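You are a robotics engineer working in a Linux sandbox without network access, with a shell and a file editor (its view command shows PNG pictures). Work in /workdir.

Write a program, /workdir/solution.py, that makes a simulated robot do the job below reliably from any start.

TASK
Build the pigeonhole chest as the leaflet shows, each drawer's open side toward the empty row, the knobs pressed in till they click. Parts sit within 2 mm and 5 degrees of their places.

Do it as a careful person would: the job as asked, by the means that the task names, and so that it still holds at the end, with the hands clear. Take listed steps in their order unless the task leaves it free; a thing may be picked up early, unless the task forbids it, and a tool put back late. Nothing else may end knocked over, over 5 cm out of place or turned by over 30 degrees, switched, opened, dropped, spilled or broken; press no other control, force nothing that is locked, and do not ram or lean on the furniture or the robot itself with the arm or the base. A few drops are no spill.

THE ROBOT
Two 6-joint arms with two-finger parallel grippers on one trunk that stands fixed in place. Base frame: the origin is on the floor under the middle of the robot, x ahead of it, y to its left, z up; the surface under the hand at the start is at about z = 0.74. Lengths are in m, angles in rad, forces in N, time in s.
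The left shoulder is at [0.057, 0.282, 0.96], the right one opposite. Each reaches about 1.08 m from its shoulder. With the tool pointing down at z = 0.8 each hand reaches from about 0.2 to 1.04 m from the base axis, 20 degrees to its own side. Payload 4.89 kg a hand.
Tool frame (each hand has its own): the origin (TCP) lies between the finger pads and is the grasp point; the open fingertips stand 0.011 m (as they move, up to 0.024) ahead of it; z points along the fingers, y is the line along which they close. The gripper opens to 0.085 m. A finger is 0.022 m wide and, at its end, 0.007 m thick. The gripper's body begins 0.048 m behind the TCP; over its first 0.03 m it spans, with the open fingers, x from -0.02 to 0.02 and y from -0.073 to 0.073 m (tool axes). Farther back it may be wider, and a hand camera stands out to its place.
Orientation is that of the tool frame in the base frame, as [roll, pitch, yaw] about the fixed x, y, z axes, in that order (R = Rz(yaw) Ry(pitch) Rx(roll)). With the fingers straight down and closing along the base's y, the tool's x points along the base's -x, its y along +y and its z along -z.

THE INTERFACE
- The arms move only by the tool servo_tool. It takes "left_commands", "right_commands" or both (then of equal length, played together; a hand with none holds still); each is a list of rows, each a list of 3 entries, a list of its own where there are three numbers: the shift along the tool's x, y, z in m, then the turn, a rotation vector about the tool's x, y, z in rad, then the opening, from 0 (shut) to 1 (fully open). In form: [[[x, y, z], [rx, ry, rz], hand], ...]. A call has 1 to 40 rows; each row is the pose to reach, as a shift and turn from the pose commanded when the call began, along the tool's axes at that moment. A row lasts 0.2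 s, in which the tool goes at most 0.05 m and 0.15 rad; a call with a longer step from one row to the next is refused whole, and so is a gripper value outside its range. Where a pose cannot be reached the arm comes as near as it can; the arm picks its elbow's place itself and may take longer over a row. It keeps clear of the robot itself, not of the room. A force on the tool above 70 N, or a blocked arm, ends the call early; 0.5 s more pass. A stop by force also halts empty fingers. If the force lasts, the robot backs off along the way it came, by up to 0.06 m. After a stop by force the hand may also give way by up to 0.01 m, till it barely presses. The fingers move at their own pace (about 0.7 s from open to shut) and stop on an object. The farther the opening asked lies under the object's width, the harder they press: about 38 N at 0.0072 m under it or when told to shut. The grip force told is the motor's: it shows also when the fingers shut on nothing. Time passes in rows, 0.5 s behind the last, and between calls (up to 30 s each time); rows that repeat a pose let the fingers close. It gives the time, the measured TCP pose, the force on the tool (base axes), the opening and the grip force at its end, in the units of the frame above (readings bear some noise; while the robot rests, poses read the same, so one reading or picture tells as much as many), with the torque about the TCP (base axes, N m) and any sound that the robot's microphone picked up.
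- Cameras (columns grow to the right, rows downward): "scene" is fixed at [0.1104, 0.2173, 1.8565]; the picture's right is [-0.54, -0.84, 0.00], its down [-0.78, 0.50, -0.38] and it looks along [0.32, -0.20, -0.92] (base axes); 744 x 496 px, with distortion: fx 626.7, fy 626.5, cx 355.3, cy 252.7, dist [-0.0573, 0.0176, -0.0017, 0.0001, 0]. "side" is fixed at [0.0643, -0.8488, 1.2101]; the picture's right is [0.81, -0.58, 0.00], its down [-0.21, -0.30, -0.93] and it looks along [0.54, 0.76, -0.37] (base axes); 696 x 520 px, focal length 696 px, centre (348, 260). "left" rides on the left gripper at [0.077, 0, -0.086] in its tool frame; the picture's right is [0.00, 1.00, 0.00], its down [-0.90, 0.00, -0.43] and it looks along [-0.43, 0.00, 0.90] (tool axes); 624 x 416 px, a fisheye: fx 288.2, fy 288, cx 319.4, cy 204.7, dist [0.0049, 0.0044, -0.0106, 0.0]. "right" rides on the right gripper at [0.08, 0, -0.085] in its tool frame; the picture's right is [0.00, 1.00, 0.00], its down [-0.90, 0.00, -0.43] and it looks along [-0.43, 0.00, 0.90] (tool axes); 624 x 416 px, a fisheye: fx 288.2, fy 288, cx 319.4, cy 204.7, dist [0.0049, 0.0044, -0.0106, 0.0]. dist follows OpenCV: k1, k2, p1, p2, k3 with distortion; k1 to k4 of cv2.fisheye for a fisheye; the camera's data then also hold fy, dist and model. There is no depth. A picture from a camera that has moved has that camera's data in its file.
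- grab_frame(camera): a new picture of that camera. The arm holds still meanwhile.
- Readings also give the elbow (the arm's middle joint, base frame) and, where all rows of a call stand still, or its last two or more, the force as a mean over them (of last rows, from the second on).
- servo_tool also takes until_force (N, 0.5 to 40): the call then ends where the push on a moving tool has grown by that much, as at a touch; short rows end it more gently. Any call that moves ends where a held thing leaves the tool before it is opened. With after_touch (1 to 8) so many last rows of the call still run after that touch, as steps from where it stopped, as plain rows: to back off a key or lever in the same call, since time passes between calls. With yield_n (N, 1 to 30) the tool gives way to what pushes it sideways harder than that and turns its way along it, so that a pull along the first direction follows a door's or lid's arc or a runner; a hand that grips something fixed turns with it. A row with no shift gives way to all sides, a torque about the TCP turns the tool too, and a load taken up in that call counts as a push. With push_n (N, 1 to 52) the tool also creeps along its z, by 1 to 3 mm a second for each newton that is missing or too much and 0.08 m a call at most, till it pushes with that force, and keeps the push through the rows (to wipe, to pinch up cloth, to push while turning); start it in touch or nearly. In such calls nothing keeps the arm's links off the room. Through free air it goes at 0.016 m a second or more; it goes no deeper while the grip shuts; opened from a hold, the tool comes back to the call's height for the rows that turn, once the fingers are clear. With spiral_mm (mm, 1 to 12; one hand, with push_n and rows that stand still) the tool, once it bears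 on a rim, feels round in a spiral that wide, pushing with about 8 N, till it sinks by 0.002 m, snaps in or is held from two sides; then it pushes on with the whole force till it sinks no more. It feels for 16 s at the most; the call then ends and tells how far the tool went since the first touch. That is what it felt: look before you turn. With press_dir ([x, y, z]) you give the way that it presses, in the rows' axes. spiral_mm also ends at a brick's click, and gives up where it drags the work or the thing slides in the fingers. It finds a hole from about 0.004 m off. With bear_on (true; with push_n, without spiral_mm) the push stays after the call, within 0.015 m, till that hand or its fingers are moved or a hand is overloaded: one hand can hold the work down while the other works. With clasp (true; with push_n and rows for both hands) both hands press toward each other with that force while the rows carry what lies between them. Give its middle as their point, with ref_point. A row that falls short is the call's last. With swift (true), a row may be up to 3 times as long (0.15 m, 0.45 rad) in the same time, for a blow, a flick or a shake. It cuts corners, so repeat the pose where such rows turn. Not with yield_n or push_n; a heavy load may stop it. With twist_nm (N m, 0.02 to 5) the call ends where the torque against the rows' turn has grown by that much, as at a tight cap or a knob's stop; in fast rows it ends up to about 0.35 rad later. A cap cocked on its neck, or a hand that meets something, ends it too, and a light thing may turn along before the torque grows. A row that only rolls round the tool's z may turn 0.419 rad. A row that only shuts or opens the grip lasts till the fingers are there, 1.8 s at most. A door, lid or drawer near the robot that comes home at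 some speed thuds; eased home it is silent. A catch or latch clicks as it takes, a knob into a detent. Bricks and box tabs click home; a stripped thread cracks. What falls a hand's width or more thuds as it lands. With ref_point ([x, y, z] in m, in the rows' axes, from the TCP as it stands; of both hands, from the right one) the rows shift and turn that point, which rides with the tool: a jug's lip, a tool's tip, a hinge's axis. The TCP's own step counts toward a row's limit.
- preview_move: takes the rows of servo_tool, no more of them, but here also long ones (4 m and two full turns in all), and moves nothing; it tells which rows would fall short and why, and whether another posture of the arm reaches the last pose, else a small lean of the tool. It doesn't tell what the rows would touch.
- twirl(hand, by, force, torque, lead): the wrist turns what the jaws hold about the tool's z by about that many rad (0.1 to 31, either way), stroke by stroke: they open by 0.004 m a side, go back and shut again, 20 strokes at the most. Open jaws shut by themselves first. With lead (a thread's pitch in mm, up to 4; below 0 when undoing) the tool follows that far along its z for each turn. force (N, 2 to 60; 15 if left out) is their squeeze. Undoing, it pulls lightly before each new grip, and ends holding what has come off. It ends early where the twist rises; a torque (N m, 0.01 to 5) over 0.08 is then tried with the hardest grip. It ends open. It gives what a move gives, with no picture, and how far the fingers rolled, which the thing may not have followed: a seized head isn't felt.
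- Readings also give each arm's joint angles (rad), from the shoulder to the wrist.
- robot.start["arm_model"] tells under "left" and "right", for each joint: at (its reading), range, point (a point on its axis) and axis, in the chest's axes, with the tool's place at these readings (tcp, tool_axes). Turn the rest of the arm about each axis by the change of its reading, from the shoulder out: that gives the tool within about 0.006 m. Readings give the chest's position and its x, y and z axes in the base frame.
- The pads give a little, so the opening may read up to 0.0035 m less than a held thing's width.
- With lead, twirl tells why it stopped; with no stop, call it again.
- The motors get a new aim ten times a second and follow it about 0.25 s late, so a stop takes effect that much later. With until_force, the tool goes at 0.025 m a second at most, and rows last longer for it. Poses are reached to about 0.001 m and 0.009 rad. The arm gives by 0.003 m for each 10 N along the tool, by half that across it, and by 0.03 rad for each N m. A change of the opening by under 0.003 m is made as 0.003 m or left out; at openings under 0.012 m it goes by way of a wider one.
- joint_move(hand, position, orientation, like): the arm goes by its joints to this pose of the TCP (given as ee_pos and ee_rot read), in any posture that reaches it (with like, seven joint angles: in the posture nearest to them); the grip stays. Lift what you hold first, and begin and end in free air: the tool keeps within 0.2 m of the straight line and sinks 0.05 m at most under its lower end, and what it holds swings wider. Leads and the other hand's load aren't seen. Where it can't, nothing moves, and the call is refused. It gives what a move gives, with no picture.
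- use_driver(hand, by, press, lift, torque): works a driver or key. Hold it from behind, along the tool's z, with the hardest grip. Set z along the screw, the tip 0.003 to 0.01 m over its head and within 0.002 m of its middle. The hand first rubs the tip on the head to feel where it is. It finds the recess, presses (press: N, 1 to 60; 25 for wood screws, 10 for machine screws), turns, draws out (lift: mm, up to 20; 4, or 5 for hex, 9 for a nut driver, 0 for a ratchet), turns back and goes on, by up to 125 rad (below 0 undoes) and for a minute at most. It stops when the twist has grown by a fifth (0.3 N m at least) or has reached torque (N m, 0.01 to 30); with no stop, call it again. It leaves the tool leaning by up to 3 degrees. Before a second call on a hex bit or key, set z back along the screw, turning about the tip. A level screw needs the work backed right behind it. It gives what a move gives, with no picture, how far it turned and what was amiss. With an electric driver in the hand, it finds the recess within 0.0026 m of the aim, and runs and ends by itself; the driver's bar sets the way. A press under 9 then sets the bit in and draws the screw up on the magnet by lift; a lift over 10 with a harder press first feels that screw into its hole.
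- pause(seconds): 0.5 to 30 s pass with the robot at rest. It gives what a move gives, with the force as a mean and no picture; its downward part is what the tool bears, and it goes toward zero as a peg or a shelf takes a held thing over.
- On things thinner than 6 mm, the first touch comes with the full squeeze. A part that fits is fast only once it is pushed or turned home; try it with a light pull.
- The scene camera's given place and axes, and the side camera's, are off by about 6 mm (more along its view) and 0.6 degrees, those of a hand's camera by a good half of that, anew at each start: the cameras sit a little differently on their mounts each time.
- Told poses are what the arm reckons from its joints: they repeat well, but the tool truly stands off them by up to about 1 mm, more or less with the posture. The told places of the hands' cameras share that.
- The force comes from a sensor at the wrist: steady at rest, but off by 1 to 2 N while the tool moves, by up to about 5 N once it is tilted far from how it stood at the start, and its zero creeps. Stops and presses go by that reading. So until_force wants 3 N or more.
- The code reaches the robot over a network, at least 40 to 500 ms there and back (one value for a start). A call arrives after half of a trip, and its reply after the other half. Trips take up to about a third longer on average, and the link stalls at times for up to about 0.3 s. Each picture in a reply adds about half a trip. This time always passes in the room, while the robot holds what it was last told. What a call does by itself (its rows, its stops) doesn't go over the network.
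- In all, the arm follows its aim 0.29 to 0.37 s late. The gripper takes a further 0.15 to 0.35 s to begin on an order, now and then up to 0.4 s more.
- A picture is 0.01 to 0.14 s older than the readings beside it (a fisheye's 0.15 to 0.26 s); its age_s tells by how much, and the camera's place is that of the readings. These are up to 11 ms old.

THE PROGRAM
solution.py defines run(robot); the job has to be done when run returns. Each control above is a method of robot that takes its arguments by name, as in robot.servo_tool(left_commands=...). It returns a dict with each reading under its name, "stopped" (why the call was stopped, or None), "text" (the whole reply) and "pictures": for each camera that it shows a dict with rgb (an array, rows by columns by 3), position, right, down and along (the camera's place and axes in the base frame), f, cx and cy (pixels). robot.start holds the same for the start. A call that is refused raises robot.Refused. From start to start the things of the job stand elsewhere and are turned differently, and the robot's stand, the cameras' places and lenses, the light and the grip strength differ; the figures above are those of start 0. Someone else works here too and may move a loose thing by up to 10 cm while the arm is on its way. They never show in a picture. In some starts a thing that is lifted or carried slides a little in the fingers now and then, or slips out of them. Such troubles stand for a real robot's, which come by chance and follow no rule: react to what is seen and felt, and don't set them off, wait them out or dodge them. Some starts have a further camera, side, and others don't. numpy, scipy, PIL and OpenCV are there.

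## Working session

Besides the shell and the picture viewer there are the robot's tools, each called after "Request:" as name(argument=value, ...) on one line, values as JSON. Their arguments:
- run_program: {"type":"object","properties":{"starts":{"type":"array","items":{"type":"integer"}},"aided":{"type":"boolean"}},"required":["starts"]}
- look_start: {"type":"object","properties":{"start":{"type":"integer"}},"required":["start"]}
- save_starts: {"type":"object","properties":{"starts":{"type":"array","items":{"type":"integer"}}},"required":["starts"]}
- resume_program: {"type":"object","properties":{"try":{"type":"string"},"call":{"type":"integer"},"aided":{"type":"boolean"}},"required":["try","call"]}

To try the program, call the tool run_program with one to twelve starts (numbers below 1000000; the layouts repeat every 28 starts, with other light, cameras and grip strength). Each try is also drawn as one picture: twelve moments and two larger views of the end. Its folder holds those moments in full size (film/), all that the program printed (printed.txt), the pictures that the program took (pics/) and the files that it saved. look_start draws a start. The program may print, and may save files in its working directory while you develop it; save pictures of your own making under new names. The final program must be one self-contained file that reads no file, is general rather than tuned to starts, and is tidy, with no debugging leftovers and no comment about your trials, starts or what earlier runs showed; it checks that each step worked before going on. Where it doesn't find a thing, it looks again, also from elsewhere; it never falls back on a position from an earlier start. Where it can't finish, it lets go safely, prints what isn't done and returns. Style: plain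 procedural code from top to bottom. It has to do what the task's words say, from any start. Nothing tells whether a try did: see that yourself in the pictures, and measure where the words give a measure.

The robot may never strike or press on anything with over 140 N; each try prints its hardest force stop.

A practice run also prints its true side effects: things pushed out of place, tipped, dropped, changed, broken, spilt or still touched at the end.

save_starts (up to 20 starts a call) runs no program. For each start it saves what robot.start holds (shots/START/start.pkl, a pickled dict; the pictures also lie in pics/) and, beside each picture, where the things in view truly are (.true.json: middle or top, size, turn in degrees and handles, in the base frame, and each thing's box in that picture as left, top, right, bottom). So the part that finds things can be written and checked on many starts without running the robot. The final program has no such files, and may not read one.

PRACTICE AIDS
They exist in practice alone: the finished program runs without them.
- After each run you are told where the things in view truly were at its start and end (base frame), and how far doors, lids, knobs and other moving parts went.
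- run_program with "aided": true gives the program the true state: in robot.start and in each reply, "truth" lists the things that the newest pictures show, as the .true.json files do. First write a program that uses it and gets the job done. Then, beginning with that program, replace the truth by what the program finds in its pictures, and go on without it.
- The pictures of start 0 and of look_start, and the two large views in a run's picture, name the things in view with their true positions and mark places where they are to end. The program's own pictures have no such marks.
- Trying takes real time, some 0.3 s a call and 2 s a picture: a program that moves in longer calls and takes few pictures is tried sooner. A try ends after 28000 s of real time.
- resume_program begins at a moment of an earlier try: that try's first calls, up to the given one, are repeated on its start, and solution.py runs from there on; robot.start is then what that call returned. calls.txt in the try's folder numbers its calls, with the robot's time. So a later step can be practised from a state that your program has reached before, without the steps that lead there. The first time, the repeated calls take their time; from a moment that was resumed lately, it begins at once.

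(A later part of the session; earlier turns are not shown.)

View /workdir/runs/004_start4/pics/000_side.png

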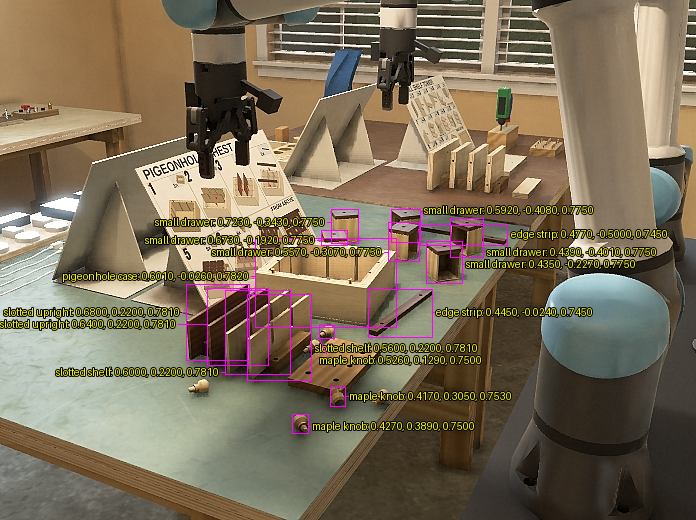

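```bash
cd /workdir; cat > solution.py <<'E'
import numpy as np, pickle, time
from scipy.spatial.transform import Rotation as Rot
def Rz(a): return Rot.from_euler('z',a).as_matrix()
def Ry(a): return Rot.from_euler('y',a).as_matrix()
DOWN=np.diag([-1.,1,-1])
def run(robot):
    st={'r':robot.start}
    n=[0]
    def pose(h):
        r=st['r']; return np.array(r[h+'_ee_pos']),Rot.from_euler('xyz',r[h+'_ee_rot']).as_matrix()
    def move(h,p,R,g=1.0,**k):
        p0,R0=pose(h)
        d=R0.T@(np.array(p)-p0); w=Rot.from_matrix(R0.T@R).as_rotvec()
        N=int(max(np.linalg.norm(d)/0.04,np.linalg.norm(w)/0.12))+1
        rows=[[list(d*(i+1)/N),list(w*(i+1)/N),g] for i in range(N)]
        r=robot.servo_tool(**{h+'_commands':rows},**k); st['r']=r
        p1,R1=pose(h)
        print(h,'err',np.round((p1-p)*1000,2),np.round(Rot.from_matrix(R1@R.T).as_rotvec(),4),r['stopped'],list(r['pictures']),r['time_s'])
        return r
    def snap(c,name):
        r=robot.grab_frame(camera=c)
        if n[0]==0: print(r['text'],r.keys())
        n[0]+=1
        pickle.dump(r,open(name+'.pkl','wb'))
    r=move('left',[0.60,0.06,1.02],DOWN); print(r['text']); print(r.keys())
    move('right',[0.55,-0.35,1.0],DOWN)
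    snap('left','case_hi')
    move('left',[0.60,0.06,0.90],DOWN); snap('left','case_lo')
    move('left',[0.62,0.06,0.92],Ry(-0.44)@DOWN); snap('left','case_tilt')
    move('left',[0.62,0.06,0.92],Ry(0.44)@DOWN); snap('left','case_vert')
    move('left',[0.66,0.06,0.95],Ry(-0.5)@DOWN); snap('left','leaf')
    move('left',[0.70,0.0,0.90],Ry(-0.5)@DOWN); snap('left','leaf2')
    move('left',[0.70,0.12,0.90],Ry(-0.5)@DOWN); snap('left','leaf3')
    move('left',[0.60,0.32,0.95],DOWN)
    move('left',[0.58,0.32,0.87],DOWN); snap('left','rack')
    move('left',[0.48,0.32,0.87],DOWN)
    move('left',[0.48,0.32,0.81],Ry(-0.5)@DOWN); snap('left','rack2')
    move('left',[0.46,0.32,0.81],DOWN); snap('left','block')
    move('left',[0.40,0.19,0.81],DOWN); snap('left','knob')
    move('left',[0.396,0.217,0.78],DOWN); snap('left','knob2')
    move('left',[0.396,0.217,0.80],DOWN,0.25); snap('left','knob3')
    move('left',[0.396,0.217,0.80],DOWN,0.0); snap('left','shut')
    move('left',[0.45,0.085,0.86],DOWN); snap('left','strip')
    move('left',[0.45,0.35,1.0],DOWN)
    move('right',[0.537,-0.316,0.86],DOWN); snap('right','drawer')
    move('right',[0.537,-0.316,0.86],Rz(-1.57)@DOWN); snap('right','drawer2')
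    move('right',[0.537,-0.25,0.86],Rz(-1.57)@DOWN); snap('right','drawer3')
    snap('scene','scene')
E
```

```text
(no output)
```

Request:
run_program(starts=[0], aided=true)

```text
start 0: the program ran to its end; ended at 48 s after 41 calls; force stops 0; side effects: none; picture: runs/005_start0/film.png
truly, at the start (base frame, m): pigeonhole case middle [0.596, 0.06, 0.782], turned -89.0 degrees; slotted shelf middle [0.56, 0.32, 0.781], turned -90.0 degrees; slotted shelf middle [0.6, 0.32, 0.781], turned -90.0 degrees; slotted upright middle [0.64, 0.32, 0.781], turned -90.0 degrees; slotted upright middle [0.68, 0.32, 0.781], turned -90.0 degrees; small drawer middle [0.636, -0.28, 0.775], turned -167.0 degrees; small drawer middle [0.547, -0.129, 0.775], turned -122.0 degrees; small drawer middle [0.445, -0.122, 0.775], turned -35.0 degrees; small drawer middle [0.673, -0.124, 0.775], turned 108.0 degrees; small drawer middle [0.537, -0.316, 0.775], turned -178.0 degrees; small drawer middle [0.717, -0.413, 0.775], turned 95.0 degrees; edge strip middle [0.45, 0.085, 0.745], turned -96.0 degrees; edge strip middle [0.441, -0.3, 0.745], turned -89.0 degrees; maple knob middle [0.384, 0.161, 0.75], turned -52.0 degrees; maple knob middle [0.509, 0.426, 0.75], turned -63.0 degrees; maple knob middle [0.396, 0.217, 0.75], turned -83.0 degrees
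truly, at the end (base frame, m): pigeonhole case middle [0.596, 0.06, 0.782], turned -89.0 degrees; slotted shelf middle [0.56, 0.32, 0.781], turned -90.0 degrees; slotted shelf middle [0.6, 0.32, 0.781], turned -90.0 degrees; slotted upright middle [0.64, 0.32, 0.781], turned -90.0 degrees; slotted upright middle [0.68, 0.32, 0.781], turned -90.0 degrees; small drawer middle [0.636, -0.28, 0.775], turned -167.0 degrees; small drawer middle [0.547, -0.129, 0.775], turned -122.0 degrees; small drawer middle [0.445, -0.122, 0.775], turned -35.0 degrees; small drawer middle [0.673, -0.124, 0.775], turned 108.0 degrees; small drawer middle [0.537, -0.316, 0.775], turned -178.0 degrees; small drawer middle [0.717, -0.413, 0.775], turned 95.0 degrees; edge strip middle [0.45, 0.085, 0.745], turned -96.0 degrees; edge strip middle [0.441, -0.3, 0.745], turned -89.0 degrees; maple knob middle [0.384, 0.161, 0.75], turned -52.0 degrees; maple knob middle [0.509, 0.426, 0.75], turned -63.0 degrees; maple knob middle [0.396, 0.217, 0.75], turned -83.0 degrees
que: [-0.1, 0.09, 0.01]
left_grip_width: 0.0851
left_gripper_force: 0.0
left_joint angles: [0.38, 0.372, 0.0, 1.44, 1.812, 1.571, 0.382]
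left_elbow: [0.2011, 0.3561, 1.356]
right_ee_pos: [0.5694, -0.1744, 1.0123]
right_ee_rot: [3.14, -0.002, -3.142]
right_wrist_force: [0.0, 0.1, -0.3]
right_torque: [-0.01, 0.0, 0.0]
right_grip_width: 0.0851
right_gripper_force: 0.0
right_joint angles: [0.209, 0.183, 0.0, 1.707, 1.89, 1.569, 0.209]
right_elbow: [0.135, -0.3971, 1.378]
left joints allow a turn about the tool's z of: [3.316, -2.618]
chest position: [-0.0001, -0.0, 0.9599]
chest axes: [[1.0, -0.0001, 0.0], [0.0001, 1.0, -0.0001], [0.0, 0.0001, 1.0]]
dict_keys(['stopped', 'text', 'time_s', 'left_ee_pos', 'left_ee_rot', 'left_wrist_force', 'left_torque', 'left_grip_width', 'left_gripper_force', 'left_joint angles', 'left_elbow', 'right_ee_pos', 'right_ee_rot', 'right_wrist_force', 'right_torque', 'right_grip_width', 'right_gripper_force', 'right_joint angles', 'right_elbow', "left joints allow a turn about the tool's z of", 'chest position', 'chest axes', 'truth', 'pictures'])
right err [-0.1  0.4 -0.3] [ 0.0036 -0.     -0.0004] None [] 4.1
taken dict_keys(['stopped', 'text', 'taken', 'truth', 'pictures'])
left err [ 0.   0.3 -0.1] [-0.0006 -0.      0.0016] None [] 6.1
left err [ 0.3  0.7 -0.3] [ 0.0014 -0.     -0.0049] None [] 8.1
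left err [-0.1 -0.8  1.1] [-0.0004 -0.004  -0.0014] None [] 11.1
left err [ 0.4  0.1 -0.6] [-0.0014  0.006   0.0028] None [] 13.9
left err [-0.4 -0.4 -0.4] [0.0032 0.001  0.0023] None [] 15.7
left err [0.4 0.3 0. ] [-0.0031 -0.004  -0.0013] None [] 17.7
left err [0.9 0.2 0.1] [-0.0016  0.002  -0.0056] None [] 20.1
left err [ 0.1  0.8 -0.1] [0.0036 0.     0.0036] None [] 21.7
left err [-0.2 -0.6 -0.5] [ 0.0016 -0.002   0.0056] None [] 23.5
left err [ 0.1 -0.2  1.2] [ 0.0004  0.005  -0.0014] None [] 25.4
left err [-0.6  0.1 -0.7] [-0.0056 -0.007  -0.0006] None [] 27.6
left err [-0.1  0.3 -0.6] [ 0.0016  0.002  -0.0004] None [] 29.7
left err [0.2 0.1 1.3] [-0.0036  0.004  -0.0006] None [] 31.1
left err [-0.6  0.  -0.7] [ 0.0056 -0.005  -0.0006] None [] 33.1
left err [ 0.5 -0.4 -0.6] [-0.0036  0.     -0.0004] None [] 35.3
left err [-0.4  0.2  0.3] [0.0106 0.003  0.0016] None [] 37.3
left err [ 0.9  0.5 -1.9] [-0.0066  0.     -0.0006] None [] 40.1
right err [0.8 0.  0.4] [-0.0004  0.002  -0.0004] None [] 41.8
right err [ 0.3 -0.3 -0.4] [-0.004  -0.0016  0.0014] None [] 45.8
right err [-1.   0.2 -0.2] [ 0.002  -0.0056  0.0014] None [] 47.5
```

```bash
cd /workdir; ls runs/005_start0 runs/005_start0/pics; head -40 runs/005_start0/printed.txt; head -10 runs/005_start0/calls.txt; python3 - <<'E'
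import pickle,cv2,numpy as np
d='runs/005_start0/'
def L(n):
    r=pickle.load(open(d+n+'.pkl','rb')); p=list(r['pictures'].values())[0]; return p['rgb'][...,::-1]
def M(names,o,s=1.3):
    ims=[cv2.resize(L(n),None,fx=s,fy=s,interpolation=cv2.INTER_CUBIC) for n in names]
    cv2.imwrite(o,np.vstack([np.hstack(ims[:2]),np.hstack(ims[2:])]))
M(['case_hi','case_lo','case_tilt','case_vert'],'v/a.png')
M(['leaf','leaf2','leaf3','rack'],'v/b.png')
M(['rack2','block','knob','knob2'],'v/c.png')
M(['shut','strip','drawer','drawer3'],'v/d.png')
E
```

```text
runs/005_start0:
block.pkl
calls.txt
case_hi.pkl
case_lo.pkl
case_tilt.pkl
case_vert.pkl
drawer.pkl
drawer2.pkl
drawer3.pkl
film
film.png
knob.pkl
knob2.pkl
knob3.pkl
leaf.pkl
leaf2.pkl
leaf3.pkl
pics
printed.txt
rack.pkl
rack2.pkl
scene.pkl
shut.pkl
solution.py
strip.pkl

runs/005_start0/pics:
000_left.json
000_left.png
000_right.json
000_right.png
000_scene.json
000_scene.png
000_side.json
000_side.png
003_left.json
003_left.png
006_left.json
006_left.png
008_left.json
008_left.png
011_left.json
011_left.png
013_left.json
013_left.png
015_left.json
015_left.png
018_left.json
018_left.png
021_left.json
021_left.png
025_left.json
025_left.png
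027_left.json
027_left.png
030_left.json
030_left.png
032_left.json
032_left.png
034_left.json
034_left.png
037_left.json
037_left.png
039_left.json
039_left.png
043_right.json
043_right.png
045_right.json
045_right.png
048_right.json
048_right.png
049_scene.json
049_scene.png
left err [-0.2 -0.4  0. ] [-0.0006 -0.      0.0016] None [] 2.2
time_s: 2.2
left_ee_pos: [0.5998, 0.0596, 1.02]
left_ee_rot: [-3.141, 0.0, -3.14]
left_wrist_force: [0.5, 0.6, -0.1]
left_torque: [-0.1, 0.09, 0.01]
left_grip_width: 0.0851
left_gripper_force: 0.0
left_joint angles: [0.38, 0.372, 0.0, 1.44, 1.812, 1.571, 0.382]
left_elbow: [0.2011, 0.3561, 1.356]
right_ee_pos: [0.5694, -0.1744, 1.0123]
right_ee_rot: [3.14, -0.002, -3.142]
right_wrist_force: [0.0, 0.1, -0.3]
right_torque: [-0.01, 0.0, 0.0]
right_grip_width: 0.0851
right_gripper_force: 0.0
right_joint angles: [0.209, 0.183, 0.0, 1.707, 1.89, 1.569, 0.209]
right_elbow: [0.135, -0.3971, 1.378]
left joints allow a turn about the tool's z of: [3.316, -2.618]
chest position: [-0.0001, -0.0, 0.9599]
chest axes: [[1.0, -0.0001, 0.0], [0.0001, 1.0, -0.0001], [0.0, 0.0001, 1.0]]
dict_keys(['stopped', 'text', 'time_s', 'left_ee_pos', 'left_ee_rot', 'left_wrist_force', 'left_torque', 'left_grip_width', 'left_gripper_force', 'left_joint angles', 'left_elbow', 'right_ee_pos', 'right_ee_rot', 'right_wrist_force', 'right_torque', 'right_grip_width', 'right_gripper_force', 'right_joint angles', 'right_elbow', "left joints allow a turn about the tool's z of", 'chest position', 'chest axes', 'truth', 'pictures'])
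right err [-0.1  0.4 -0.3] [ 0.0036 -0.     -0.0004] None [] 4.1
taken dict_keys(['stopped', 'text', 'taken', 'truth', 'pictures'])
left err [ 0.   0.3 -0.1] [-0.0006 -0.      0.0016] None [] 6.1
left err [ 0.3  0.7 -0.3] [ 0.0014 -0.     -0.0049] None [] 8.1
left err [-0.1 -0.8  1.1] [-0.0004 -0.004  -0.0014] None [] 11.1
left err [ 0.4  0.1 -0.6] [-0.0014  0.006   0.0028] None [] 13.9
left err [-0.4 -0.4 -0.4] [0.0032 0.001  0.0023] None [] 15.7
left err [0.4 0.3 0. ] [-0.0031 -0.004  -0.0013] None [] 17.7
left err [0.9 0.2 0.1] [-0.0016  0.002  -0.0056] None [] 20.1
left err [ 0.1  0.8 -0.1] [0.0036 0.     0.0036] None [] 21.7
left err [-0.2 -0.6 -0.5] [ 0.0016 -0.002   0.0056] None [] 23.5
left err [ 0.1 -0.2  1.2] [ 0.0004  0.005  -0.0014] None [] 25.4
left err [-0.6  0.1 -0.7] [-0.0056 -0.007  -0.0006] None [] 27.6
left err [-0.1  0.3 -0.6] [ 0.0016  0.002  -0.0004] None [] 29.7
left err [0.2 0.1 1.3] [-0.0036  0.004  -0.0006] None [] 31.1
left err [-0.6  0.  -0.7] [ 0.0056 -0.005  -0.0006] None [] 33.1
left err [ 0.5 -0.4 -0.6] [-0.0036  0.     -0.0004] None [] 35.3
left err [-0.4  0.2  0.3] [0.0106 0.003  0.0016] None [] 37.3
1 2.2 s servo_tool
2 4.1 s servo_tool
3 4.3 s grab_frame
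4 6.1 s servo_tool
5 6.3 s grab_frame
6 8.1 s servo_tool
7 8.4 s grab_frame
8 11.1 s servo_tool
9 11.3 s grab_frame
10 13.9 s servo_tool
```

View /workdir/v/a.png

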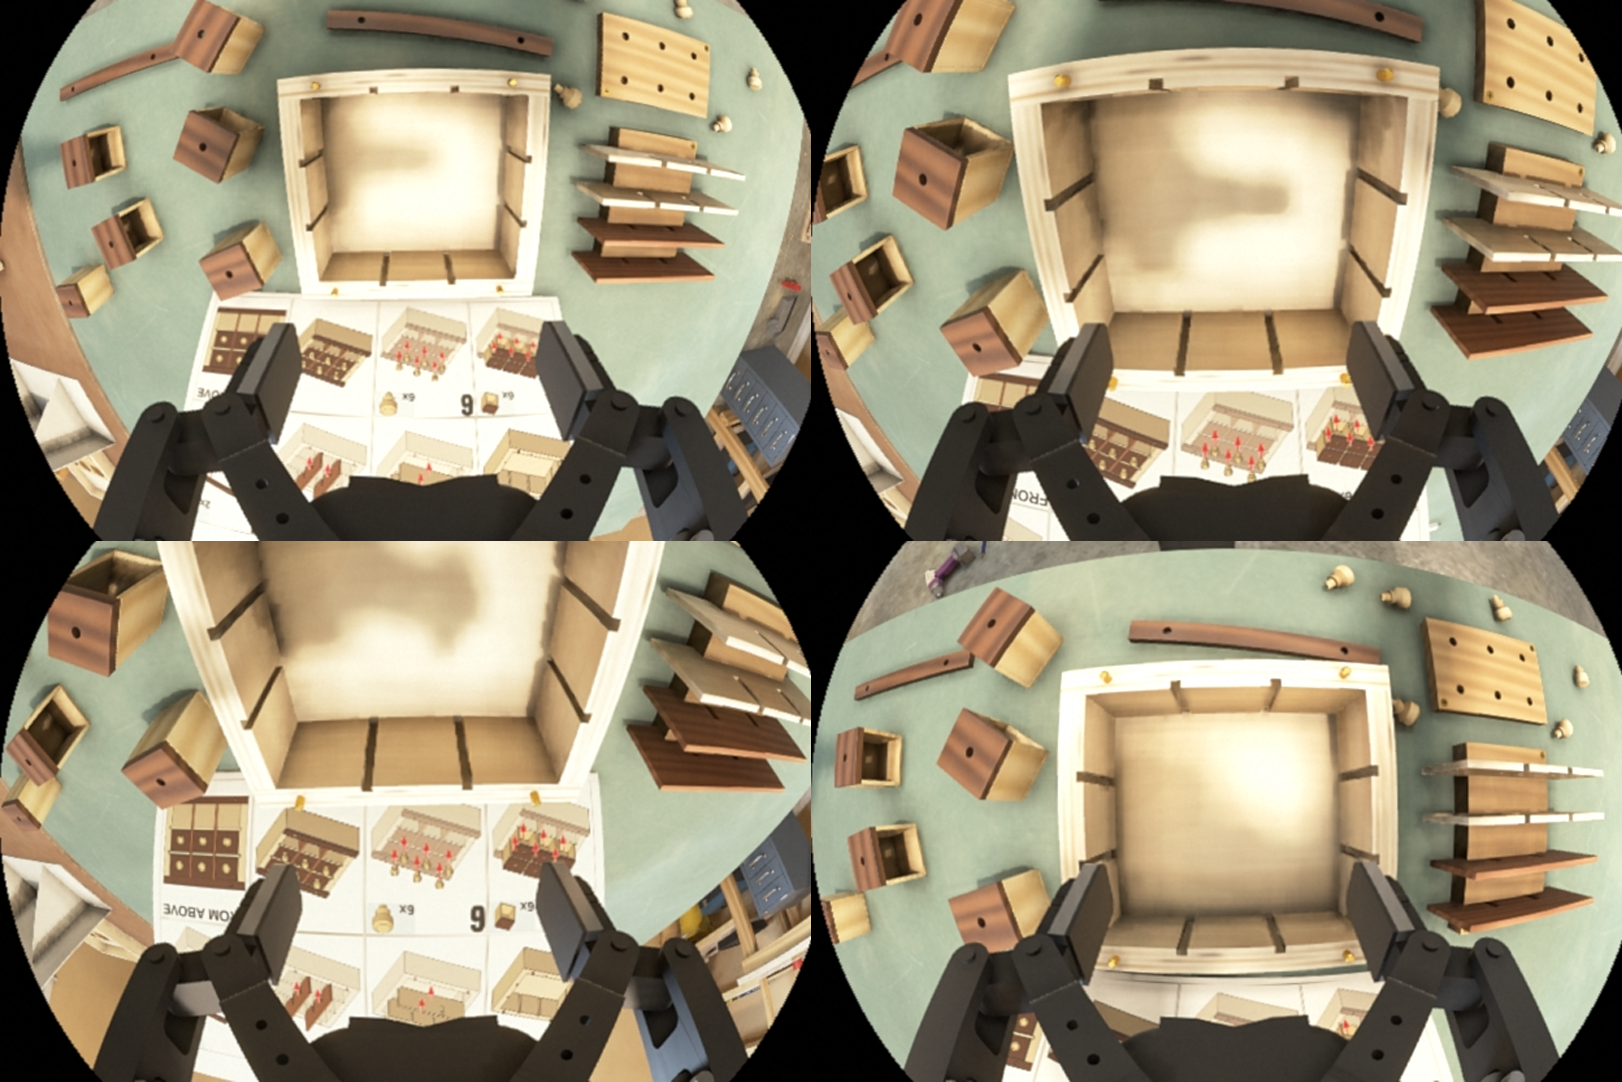

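View /workdir/v/b.png

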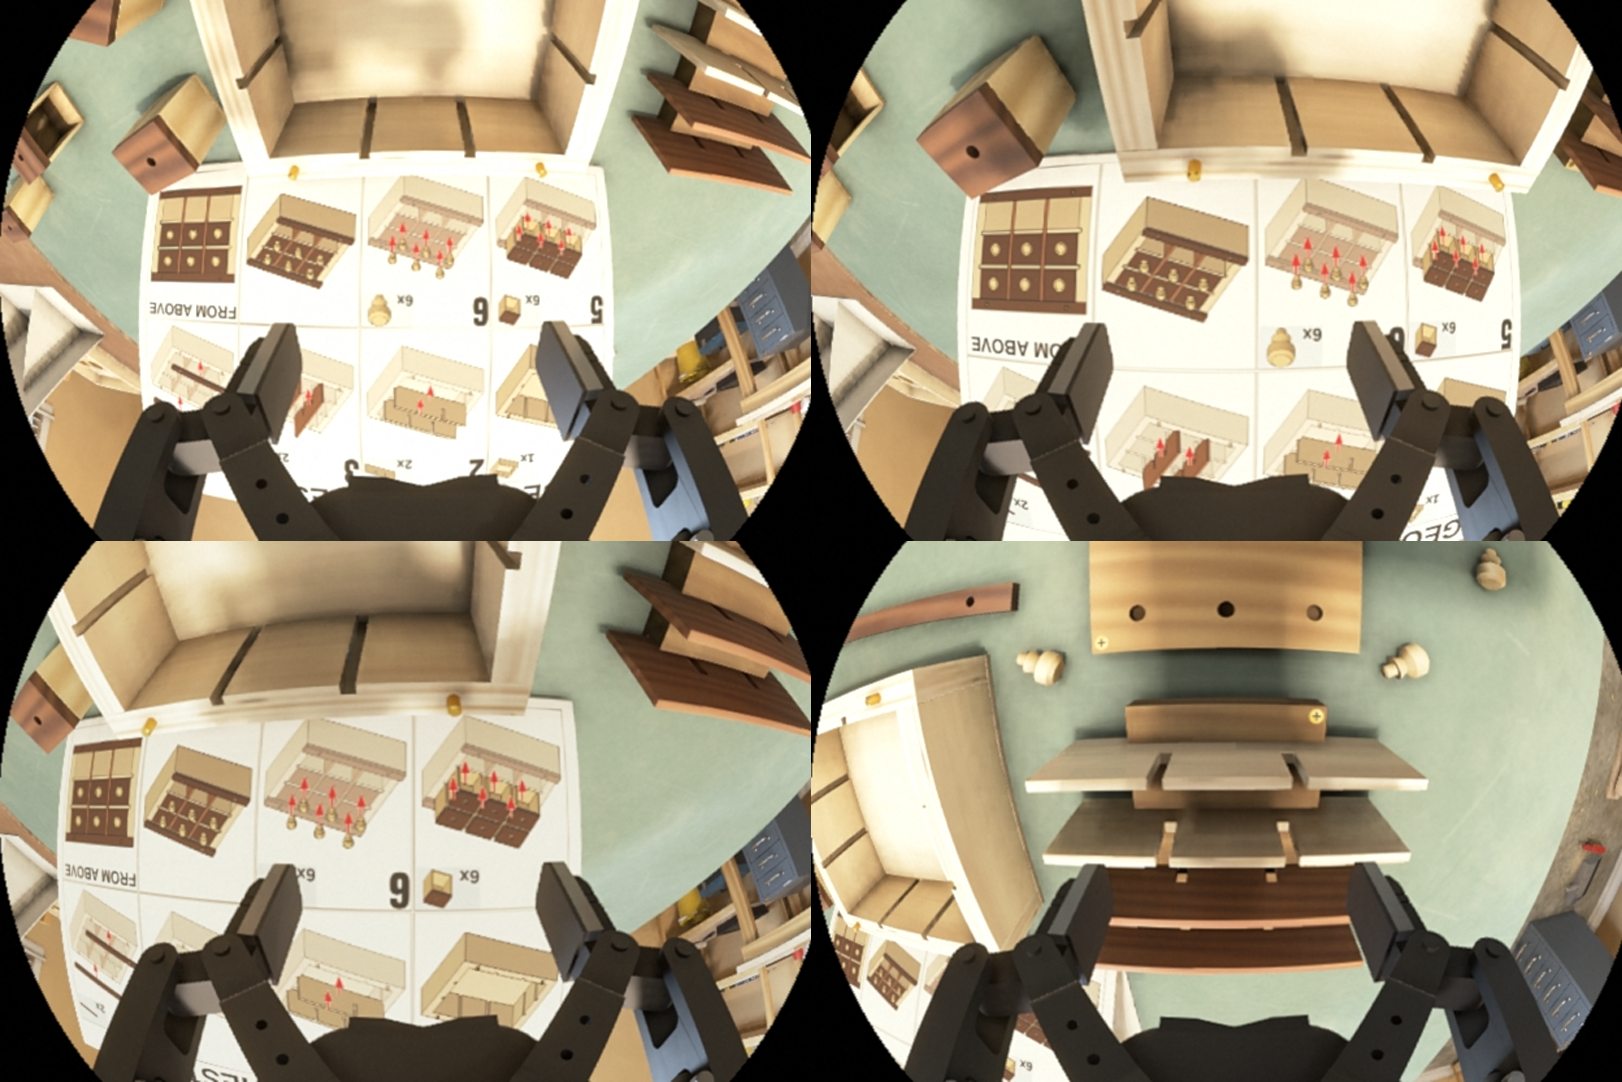

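View /workdir/v/c.png

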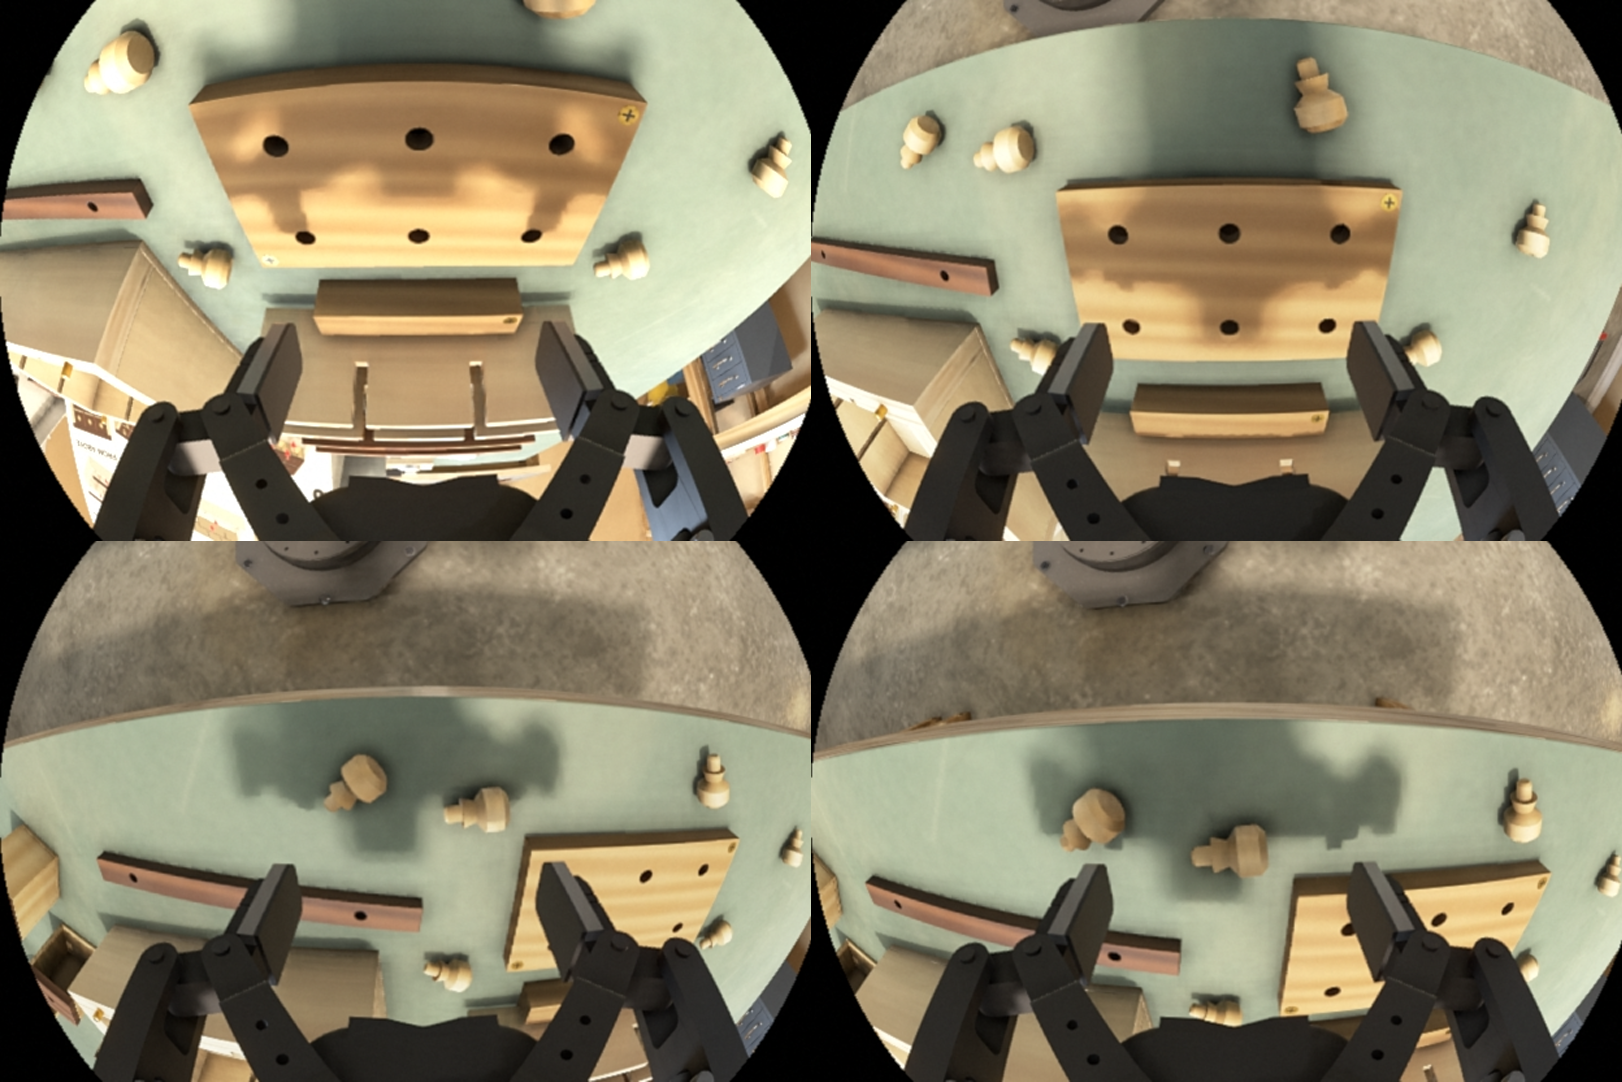

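View /workdir/v/d.png

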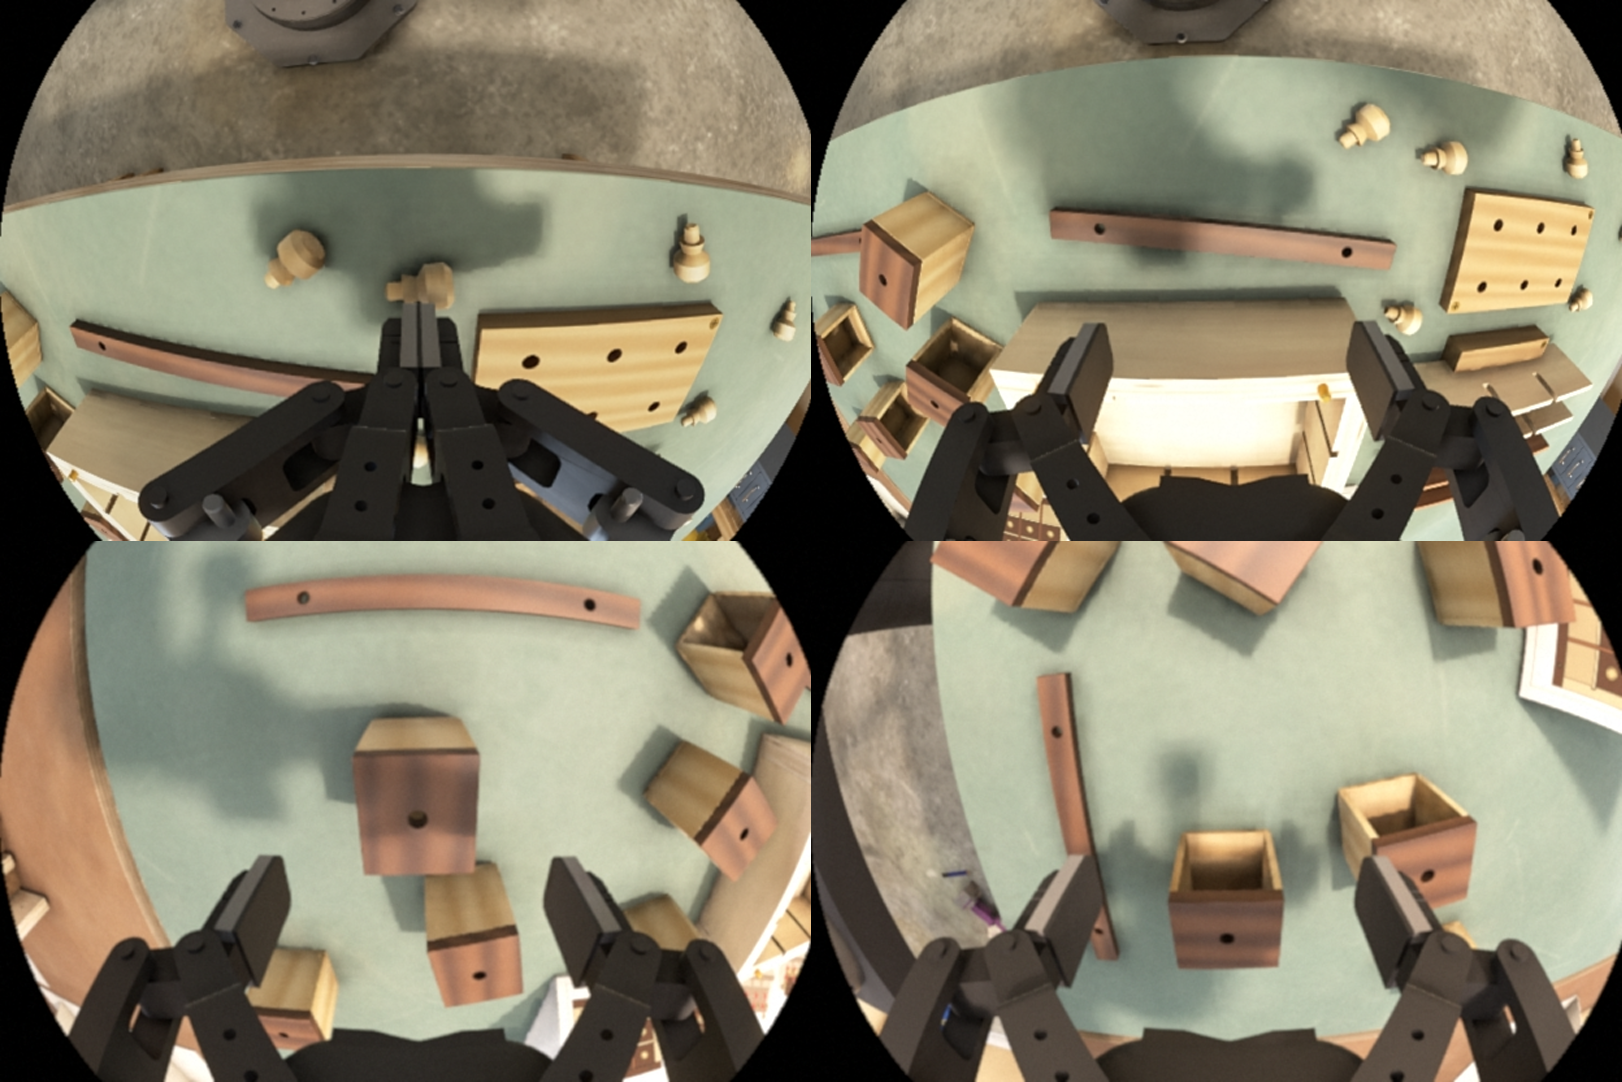

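```bash
cd /workdir; cat > solution.py <<'E'
import numpy as np, pickle, time
from scipy.spatial.transform import Rotation as Rot
def Rz(a): return Rot.from_euler('z',a).as_matrix()
def Ry(a): return Rot.from_euler('y',a).as_matrix()
def Rx(a): return Rot.from_euler('x',a).as_matrix()
DOWN=np.diag([-1.,1,-1])
def run(robot):
    st={'r':robot.start}
    def pose(h):
        r=st['r']; return np.array(r[h+'_ee_pos']),Rot.from_euler('xyz',r[h+'_ee_rot']).as_matrix()
    cmd={h:pose(h) for h in ('left','right')}
    shots=[]
    def move(h,p,R,g=1.0,hold=2,**k):
        p0,R0=cmd[h]; p=np.array(p)
        d=R0.T@(p-p0); w=Rot.from_matrix(R0.T@R).as_rotvec()
        N=int(max(np.linalg.norm(d)/0.04,np.linalg.norm(w)/0.12))+1
        rows=[[list(d*min(i+1,N)/N),list(w*min(i+1,N)/N),g] for i in range(N+hold)]
        r=robot.servo_tool(**{h+'_commands':rows},**k); st['r']=r; cmd[h]=(p,R)
        p1,R1=pose(h)
        print(h,'err',np.round((p1-p)*1000,2),np.round(Rot.from_matrix(R1@R.T).as_rotvec(),4),r['stopped'],r['time_s'],r[h+'_wrist_force'],r[h+'_grip_width'])
        return r
    def snap(c,name):
        r=robot.grab_frame(camera=c)
        shots.append((name,c,r['pictures'][c],{k:v for k,v in st['r'].items() if k not in('pictures','truth')}))
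    move('right',[0.55,-0.35,1.0],DOWN)
    # block views
    c=np.array([0.448,0.32,0.752])
    for yaw,tilt,d in [(0,0,.08),(1.5,0,.08),(-1.5,0,.09),(-2.6,0,.11),(0,.5,.10),(0,-.5,.12),(0,0,.2)]:
        R=Rz(yaw)@Ry(tilt)@DOWN
        move('left',c-R[:,2]*d-R[:,0]*0.02+[0,0,.01],R); snap('left','block')
    c=np.array([0.596,0.06,0.818])
    for yaw,tilt,d in [(0,0,.13),(1.57,0,.13),(-1.57,0,.13),(-2.6,0,.13),(0,0,.08)]:
        R=Rz(yaw)@Ry(tilt)@DOWN
        move('left',c-R[:,2]*d-R[:,0]*0.04,R); snap('left','case')
    for p in [(0.57,0.03),(0.57,0.09),(0.75,0.03)]:
        move('left',[p[0],p[1],0.86 if p[0]<.7 else .89],DOWN); snap('left','groove')
    move('left',[0.62,0.06,0.90],DOWN)
    move('left',[0.62,0.085,0.86],Rz(-1.57)@DOWN); snap('left','groove')
    move('left',[0.57,0.085,0.86],Rz(-1.57)@DOWN); snap('left','groove')
    # small steps
    for i in range(6): move('left',[0.57+0.0003*(i+1),0.085,0.86],Rz(-1.57+0.003*(i+1))@DOWN,hold=0)
    for i in range(6): move('left',[0.5718-0.0003*(i+1),0.085,0.86],Rz(-1.552-0.003*(i+1))@DOWN,hold=0)
    move('left',[0.60,0.32,0.90],Rz(-1.57)@DOWN); snap('left','rack')
    move('left',[0.60,0.36,0.87],Rz(-1.57)@DOWN); snap('left','rack')
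    move('left',[0.40,0.217,0.87],DOWN)
    move('left',[0.47,0.217,0.775],Ry(0)@DOWN,0.6); snap('left','knob')
    move('left',[0.40,0.217,0.80],DOWN,0.6)
    move('left',[0.375,0.217,0.775],Ry(0.5)@DOWN,0.6); snap('left','knob')
    move('left',[0.42,0.217,0.80],Ry(0.3)@DOWN,0.6); snap('left','knob')
    move('left',[0.45,0.3,1.0],DOWN)
    # gripper shape, seen by the other hand
    move('left',[0.5,0.1,1.1],Rz(1.57)@DOWN)
    Rr=Rz(1.57)@Ry(-1.1)@DOWN
    move('right',[0.5,-0.2,1.05],Rz(1.57)@DOWN)
    move('right',[0.5,-0.08,1.05],Rr)
    for g in (1,0.7,0.33,0):
        move('left',[0.5,0.1,1.1],Rz(1.57)@DOWN,g,hold=6); snap('right','grip'); snap('left','own')
    move('left',[0.5,0.1,1.1],DOWN,0); snap('right','grip')
    move('left',[0.5,0.1,1.1],DOWN,1); snap('right','grip')
    move('left',[0.5,0.3,1.1],DOWN,1)
    move('right',[0.5,-0.2,1.05],Rz(1.57)@DOWN)
    c=np.array([0.537,-0.316,0.81])
    for yaw,tilt,d in [(1.57,0,.05),(0,0,.05),(-1.57,0,.05),(-1.57,0,.15),(0,0,.2),(0,-.5,.06),(1.57,-.5,.06)]:
        R=Rz(yaw)@Ry(tilt)@DOWN
        move('right',c-R[:,2]*d,R); snap('right','drawer')
    move('right',[0.44,-0.3,0.86],Rz(1.57)@DOWN); snap('right','strip')
    move('right',[0.44,-0.3,0.86],DOWN); snap('right','strip')
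    pickle.dump(shots,open('shots.pkl','wb'))
E
```

```text
(no output)
```

Request:
run_program(starts=[0])

```text
start 0: the program ran to its end; ended at 176 s after 100 calls; force stops 0; side effects: none; picture: runs/006_start0/film.png
truly, at the start (base frame, m): pigeonhole case middle [0.596, 0.06, 0.782], turned -89.0 degrees; slotted shelf middle [0.56, 0.32, 0.781], turned -90.0 degrees; slotted shelf middle [0.6, 0.32, 0.781], turned -90.0 degrees; slotted upright middle [0.64, 0.32, 0.781], turned -90.0 degrees; slotted upright middle [0.68, 0.32, 0.781], turned -90.0 degrees; small drawer middle [0.636, -0.28, 0.775], turned -167.0 degrees; small drawer middle [0.547, -0.129, 0.775], turned -122.0 degrees; small drawer middle [0.445, -0.122, 0.775], turned -35.0 degrees; small drawer middle [0.673, -0.124, 0.775], turned 108.0 degrees; small drawer middle [0.537, -0.316, 0.775], turned -178.0 degrees; small drawer middle [0.717, -0.413, 0.775], turned 95.0 degrees; edge strip middle [0.45, 0.085, 0.745], turned -96.0 degrees; edge strip middle [0.441, -0.3, 0.745], turned -89.0 degrees; maple knob middle [0.384, 0.161, 0.75], turned -52.0 degrees; maple knob middle [0.509, 0.426, 0.75], turned -63.0 degrees; maple knob middle [0.396, 0.217, 0.75], turned -83.0 degrees
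truly, at the end (base frame, m): pigeonhole case middle [0.619, 0.079, 0.782], turned -88.0 degrees; slotted shelf middle [0.56, 0.32, 0.781], turned -90.0 degrees; slotted shelf middle [0.6, 0.32, 0.781], turned -90.0 degrees; slotted upright middle [0.64, 0.32, 0.781], turned -90.0 degrees; slotted upright middle [0.68, 0.32, 0.781], turned -90.0 degrees; small drawer middle [0.636, -0.28, 0.775], turned -167.0 degrees; small drawer middle [0.547, -0.129, 0.775], turned -122.0 degrees; small drawer middle [0.445, -0.122, 0.775], turned -35.0 degrees; small drawer middle [0.673, -0.124, 0.775], turned 108.0 degrees; small drawer middle [0.537, -0.316, 0.775], turned -178.0 degrees; small drawer middle [0.717, -0.413, 0.775], turned 95.0 degrees; edge strip middle [0.45, 0.085, 0.745], turned -96.0 degrees; edge strip middle [0.441, -0.3, 0.745], turned -89.0 degrees; maple knob middle [0.384, 0.161, 0.75], turned -52.0 degrees; maple knob middle [0.509, 0.426, 0.75], turned -63.0 degrees; maple knob middle [0.396, 0.217, 0.75], turned -83.0 degrees
2   0.0016 -0.0026] None 84.8 [0.1, 0.2, -0.2] 0.0851
left err [ 0.1 -0.5  0.2] [-0.002   0.0016 -0.0046] None 87.6 [0.6, 0.0, 0.1] 0.0851
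left err [ 0.5 -0.5  0.1] [-0.002   0.0016 -0.0026] None 89.8 [0.6, -0.4, -0.2] 0.0851
left err [ 0.2 -0.7 -0.1] [-0.0016 -0.003  -0.0016] None 94.2 [0.8, 0.2, -0.5] 0.0851
left err [ 0.   0.3 -0.2] [-0.0016 -0.002  -0.0016] None 96.1 [0.6, -0.1, 0.2] 0.0512
left err [-0.2  0.2  0. ] [-0.0016 -0.003  -0.0016] None 98.1 [0.8, -0.6, 0.3] 0.0512
left err [ 0.2 -0.4  0.1] [ 0.0014 -0.001  -0.0024] None 100.5 [1.9, 0.3, 0.2] 0.0512
left err [ 0.  -0.1  0.3] [ 0.0006 -0.     -0.0038] None 102.6 [0.5, 0.3, -0.3] 0.0512
left err [ 0.  -0.3  0.2] [-0.0016  0.     -0.0016] None 105.4 [0.9, -0.1, -0.5] 0.0851
left err [-0.3 -0.4 -0.5] [ 0.002  -0.0006 -0.0024] None 109.6 [0.5, 0.5, 0.0] 0.0851
right err [ 0.1 -0.4 -0.7] [-0.001  -0.0036  0.0036] None 113.7 [0.3, -0.6, 0.1] 0.0851
right err [ 0.  -0.2 -0.4] [-0.     -0.0007 -0.0038] None 117.0 [1.2, 3.8, 1.5] 0.0851
left err [-0.2 -0.2 -0.4] [ 0.002  -0.0006 -0.0024] None 119.3 [0.4, 0.6, -0.2] 0.0851
left err [-0.2 -0.2 -0.4] [ 0.002  -0.0006 -0.0024] None 123.0 [0.3, 0.2, -0.4] 0.0592
left err [-0.2 -0.2 -0.4] [ 0.002  -0.0006 -0.0024] None 126.5 [0.4, 0.3, -0.5] 0.0285
left err [-0.3 -0.2 -0.4] [ 0.002  -0.0006 -0.0024] None 129.9 [0.5, 0.3, -0.3] 0.0
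left err [-0.4 -0.4 -0.4] [-0.0026 -0.002  -0.0016] None 134.6 [0.2, 0.5, -0.6] 0.0
left err [-0.4 -0.4 -0.4] [-0.0026 -0.002  -0.0016] None 137.4 [0.3, 0.5, -0.6] 0.0851
left err [ 0.3  0.  -0.1] [-0.0026 -0.002  -0.0016] None 140.1 [0.6, 0.1, -0.1] 0.0851
right err [ 0.5 -0.4  0. ] [ 0.002  -0.0036 -0.0014] None 143.4 [0.1, -0.2, 0.0] 0.0851
right err [ 0.3 -0.3 -0.4] [ 0.004  -0.0036 -0.0014] None 145.9 [-0.2, -0.1, -0.2] 0.0851
right err [ 0.3 -0.1 -0.3] [-0.0016 -0.      0.0016] None 150.3 [0.2, -0.4, 0.2] 0.0851
right err [ 0.3 -0.1 -0.3] [-0.      0.0036  0.0014] None 154.7 [0.1, -0.1, 0.2] 0.0851
right err [ 0.2  0.  -0.4] [-0.002   0.0006  0.0024] None 156.9 [0.2, -0.4, -0.4] 0.0851
right err [ 0.5  0.1 -0.4] [-0.0004 -0.005  -0.0006] None 161.4 [0.1, -0.4, -0.3] 0.0851
right err [-0.23 -0.3   0.15] [ 0.0014  0.001  -0.0008] None 164.0 [1.0, -1.0, 0.2] 0.0851
right err [-0.58 -0.23 -0.65] [-0.001   0.0014  0.0014] None 168.4 [0.3, 1.2, 0.4] 0.0851
right err [ 0.3 -0.5  0. ] [-0.002  -0.0016 -0.0024] None 171.0 [0.2, -0.4, -0.1] 0.0851
right err [ 0.5 -0.6 -0.4] [-0.0036  0.002  -0.0004] None 175.4 [0.3, -0.3, -0.5] 0.0851
```

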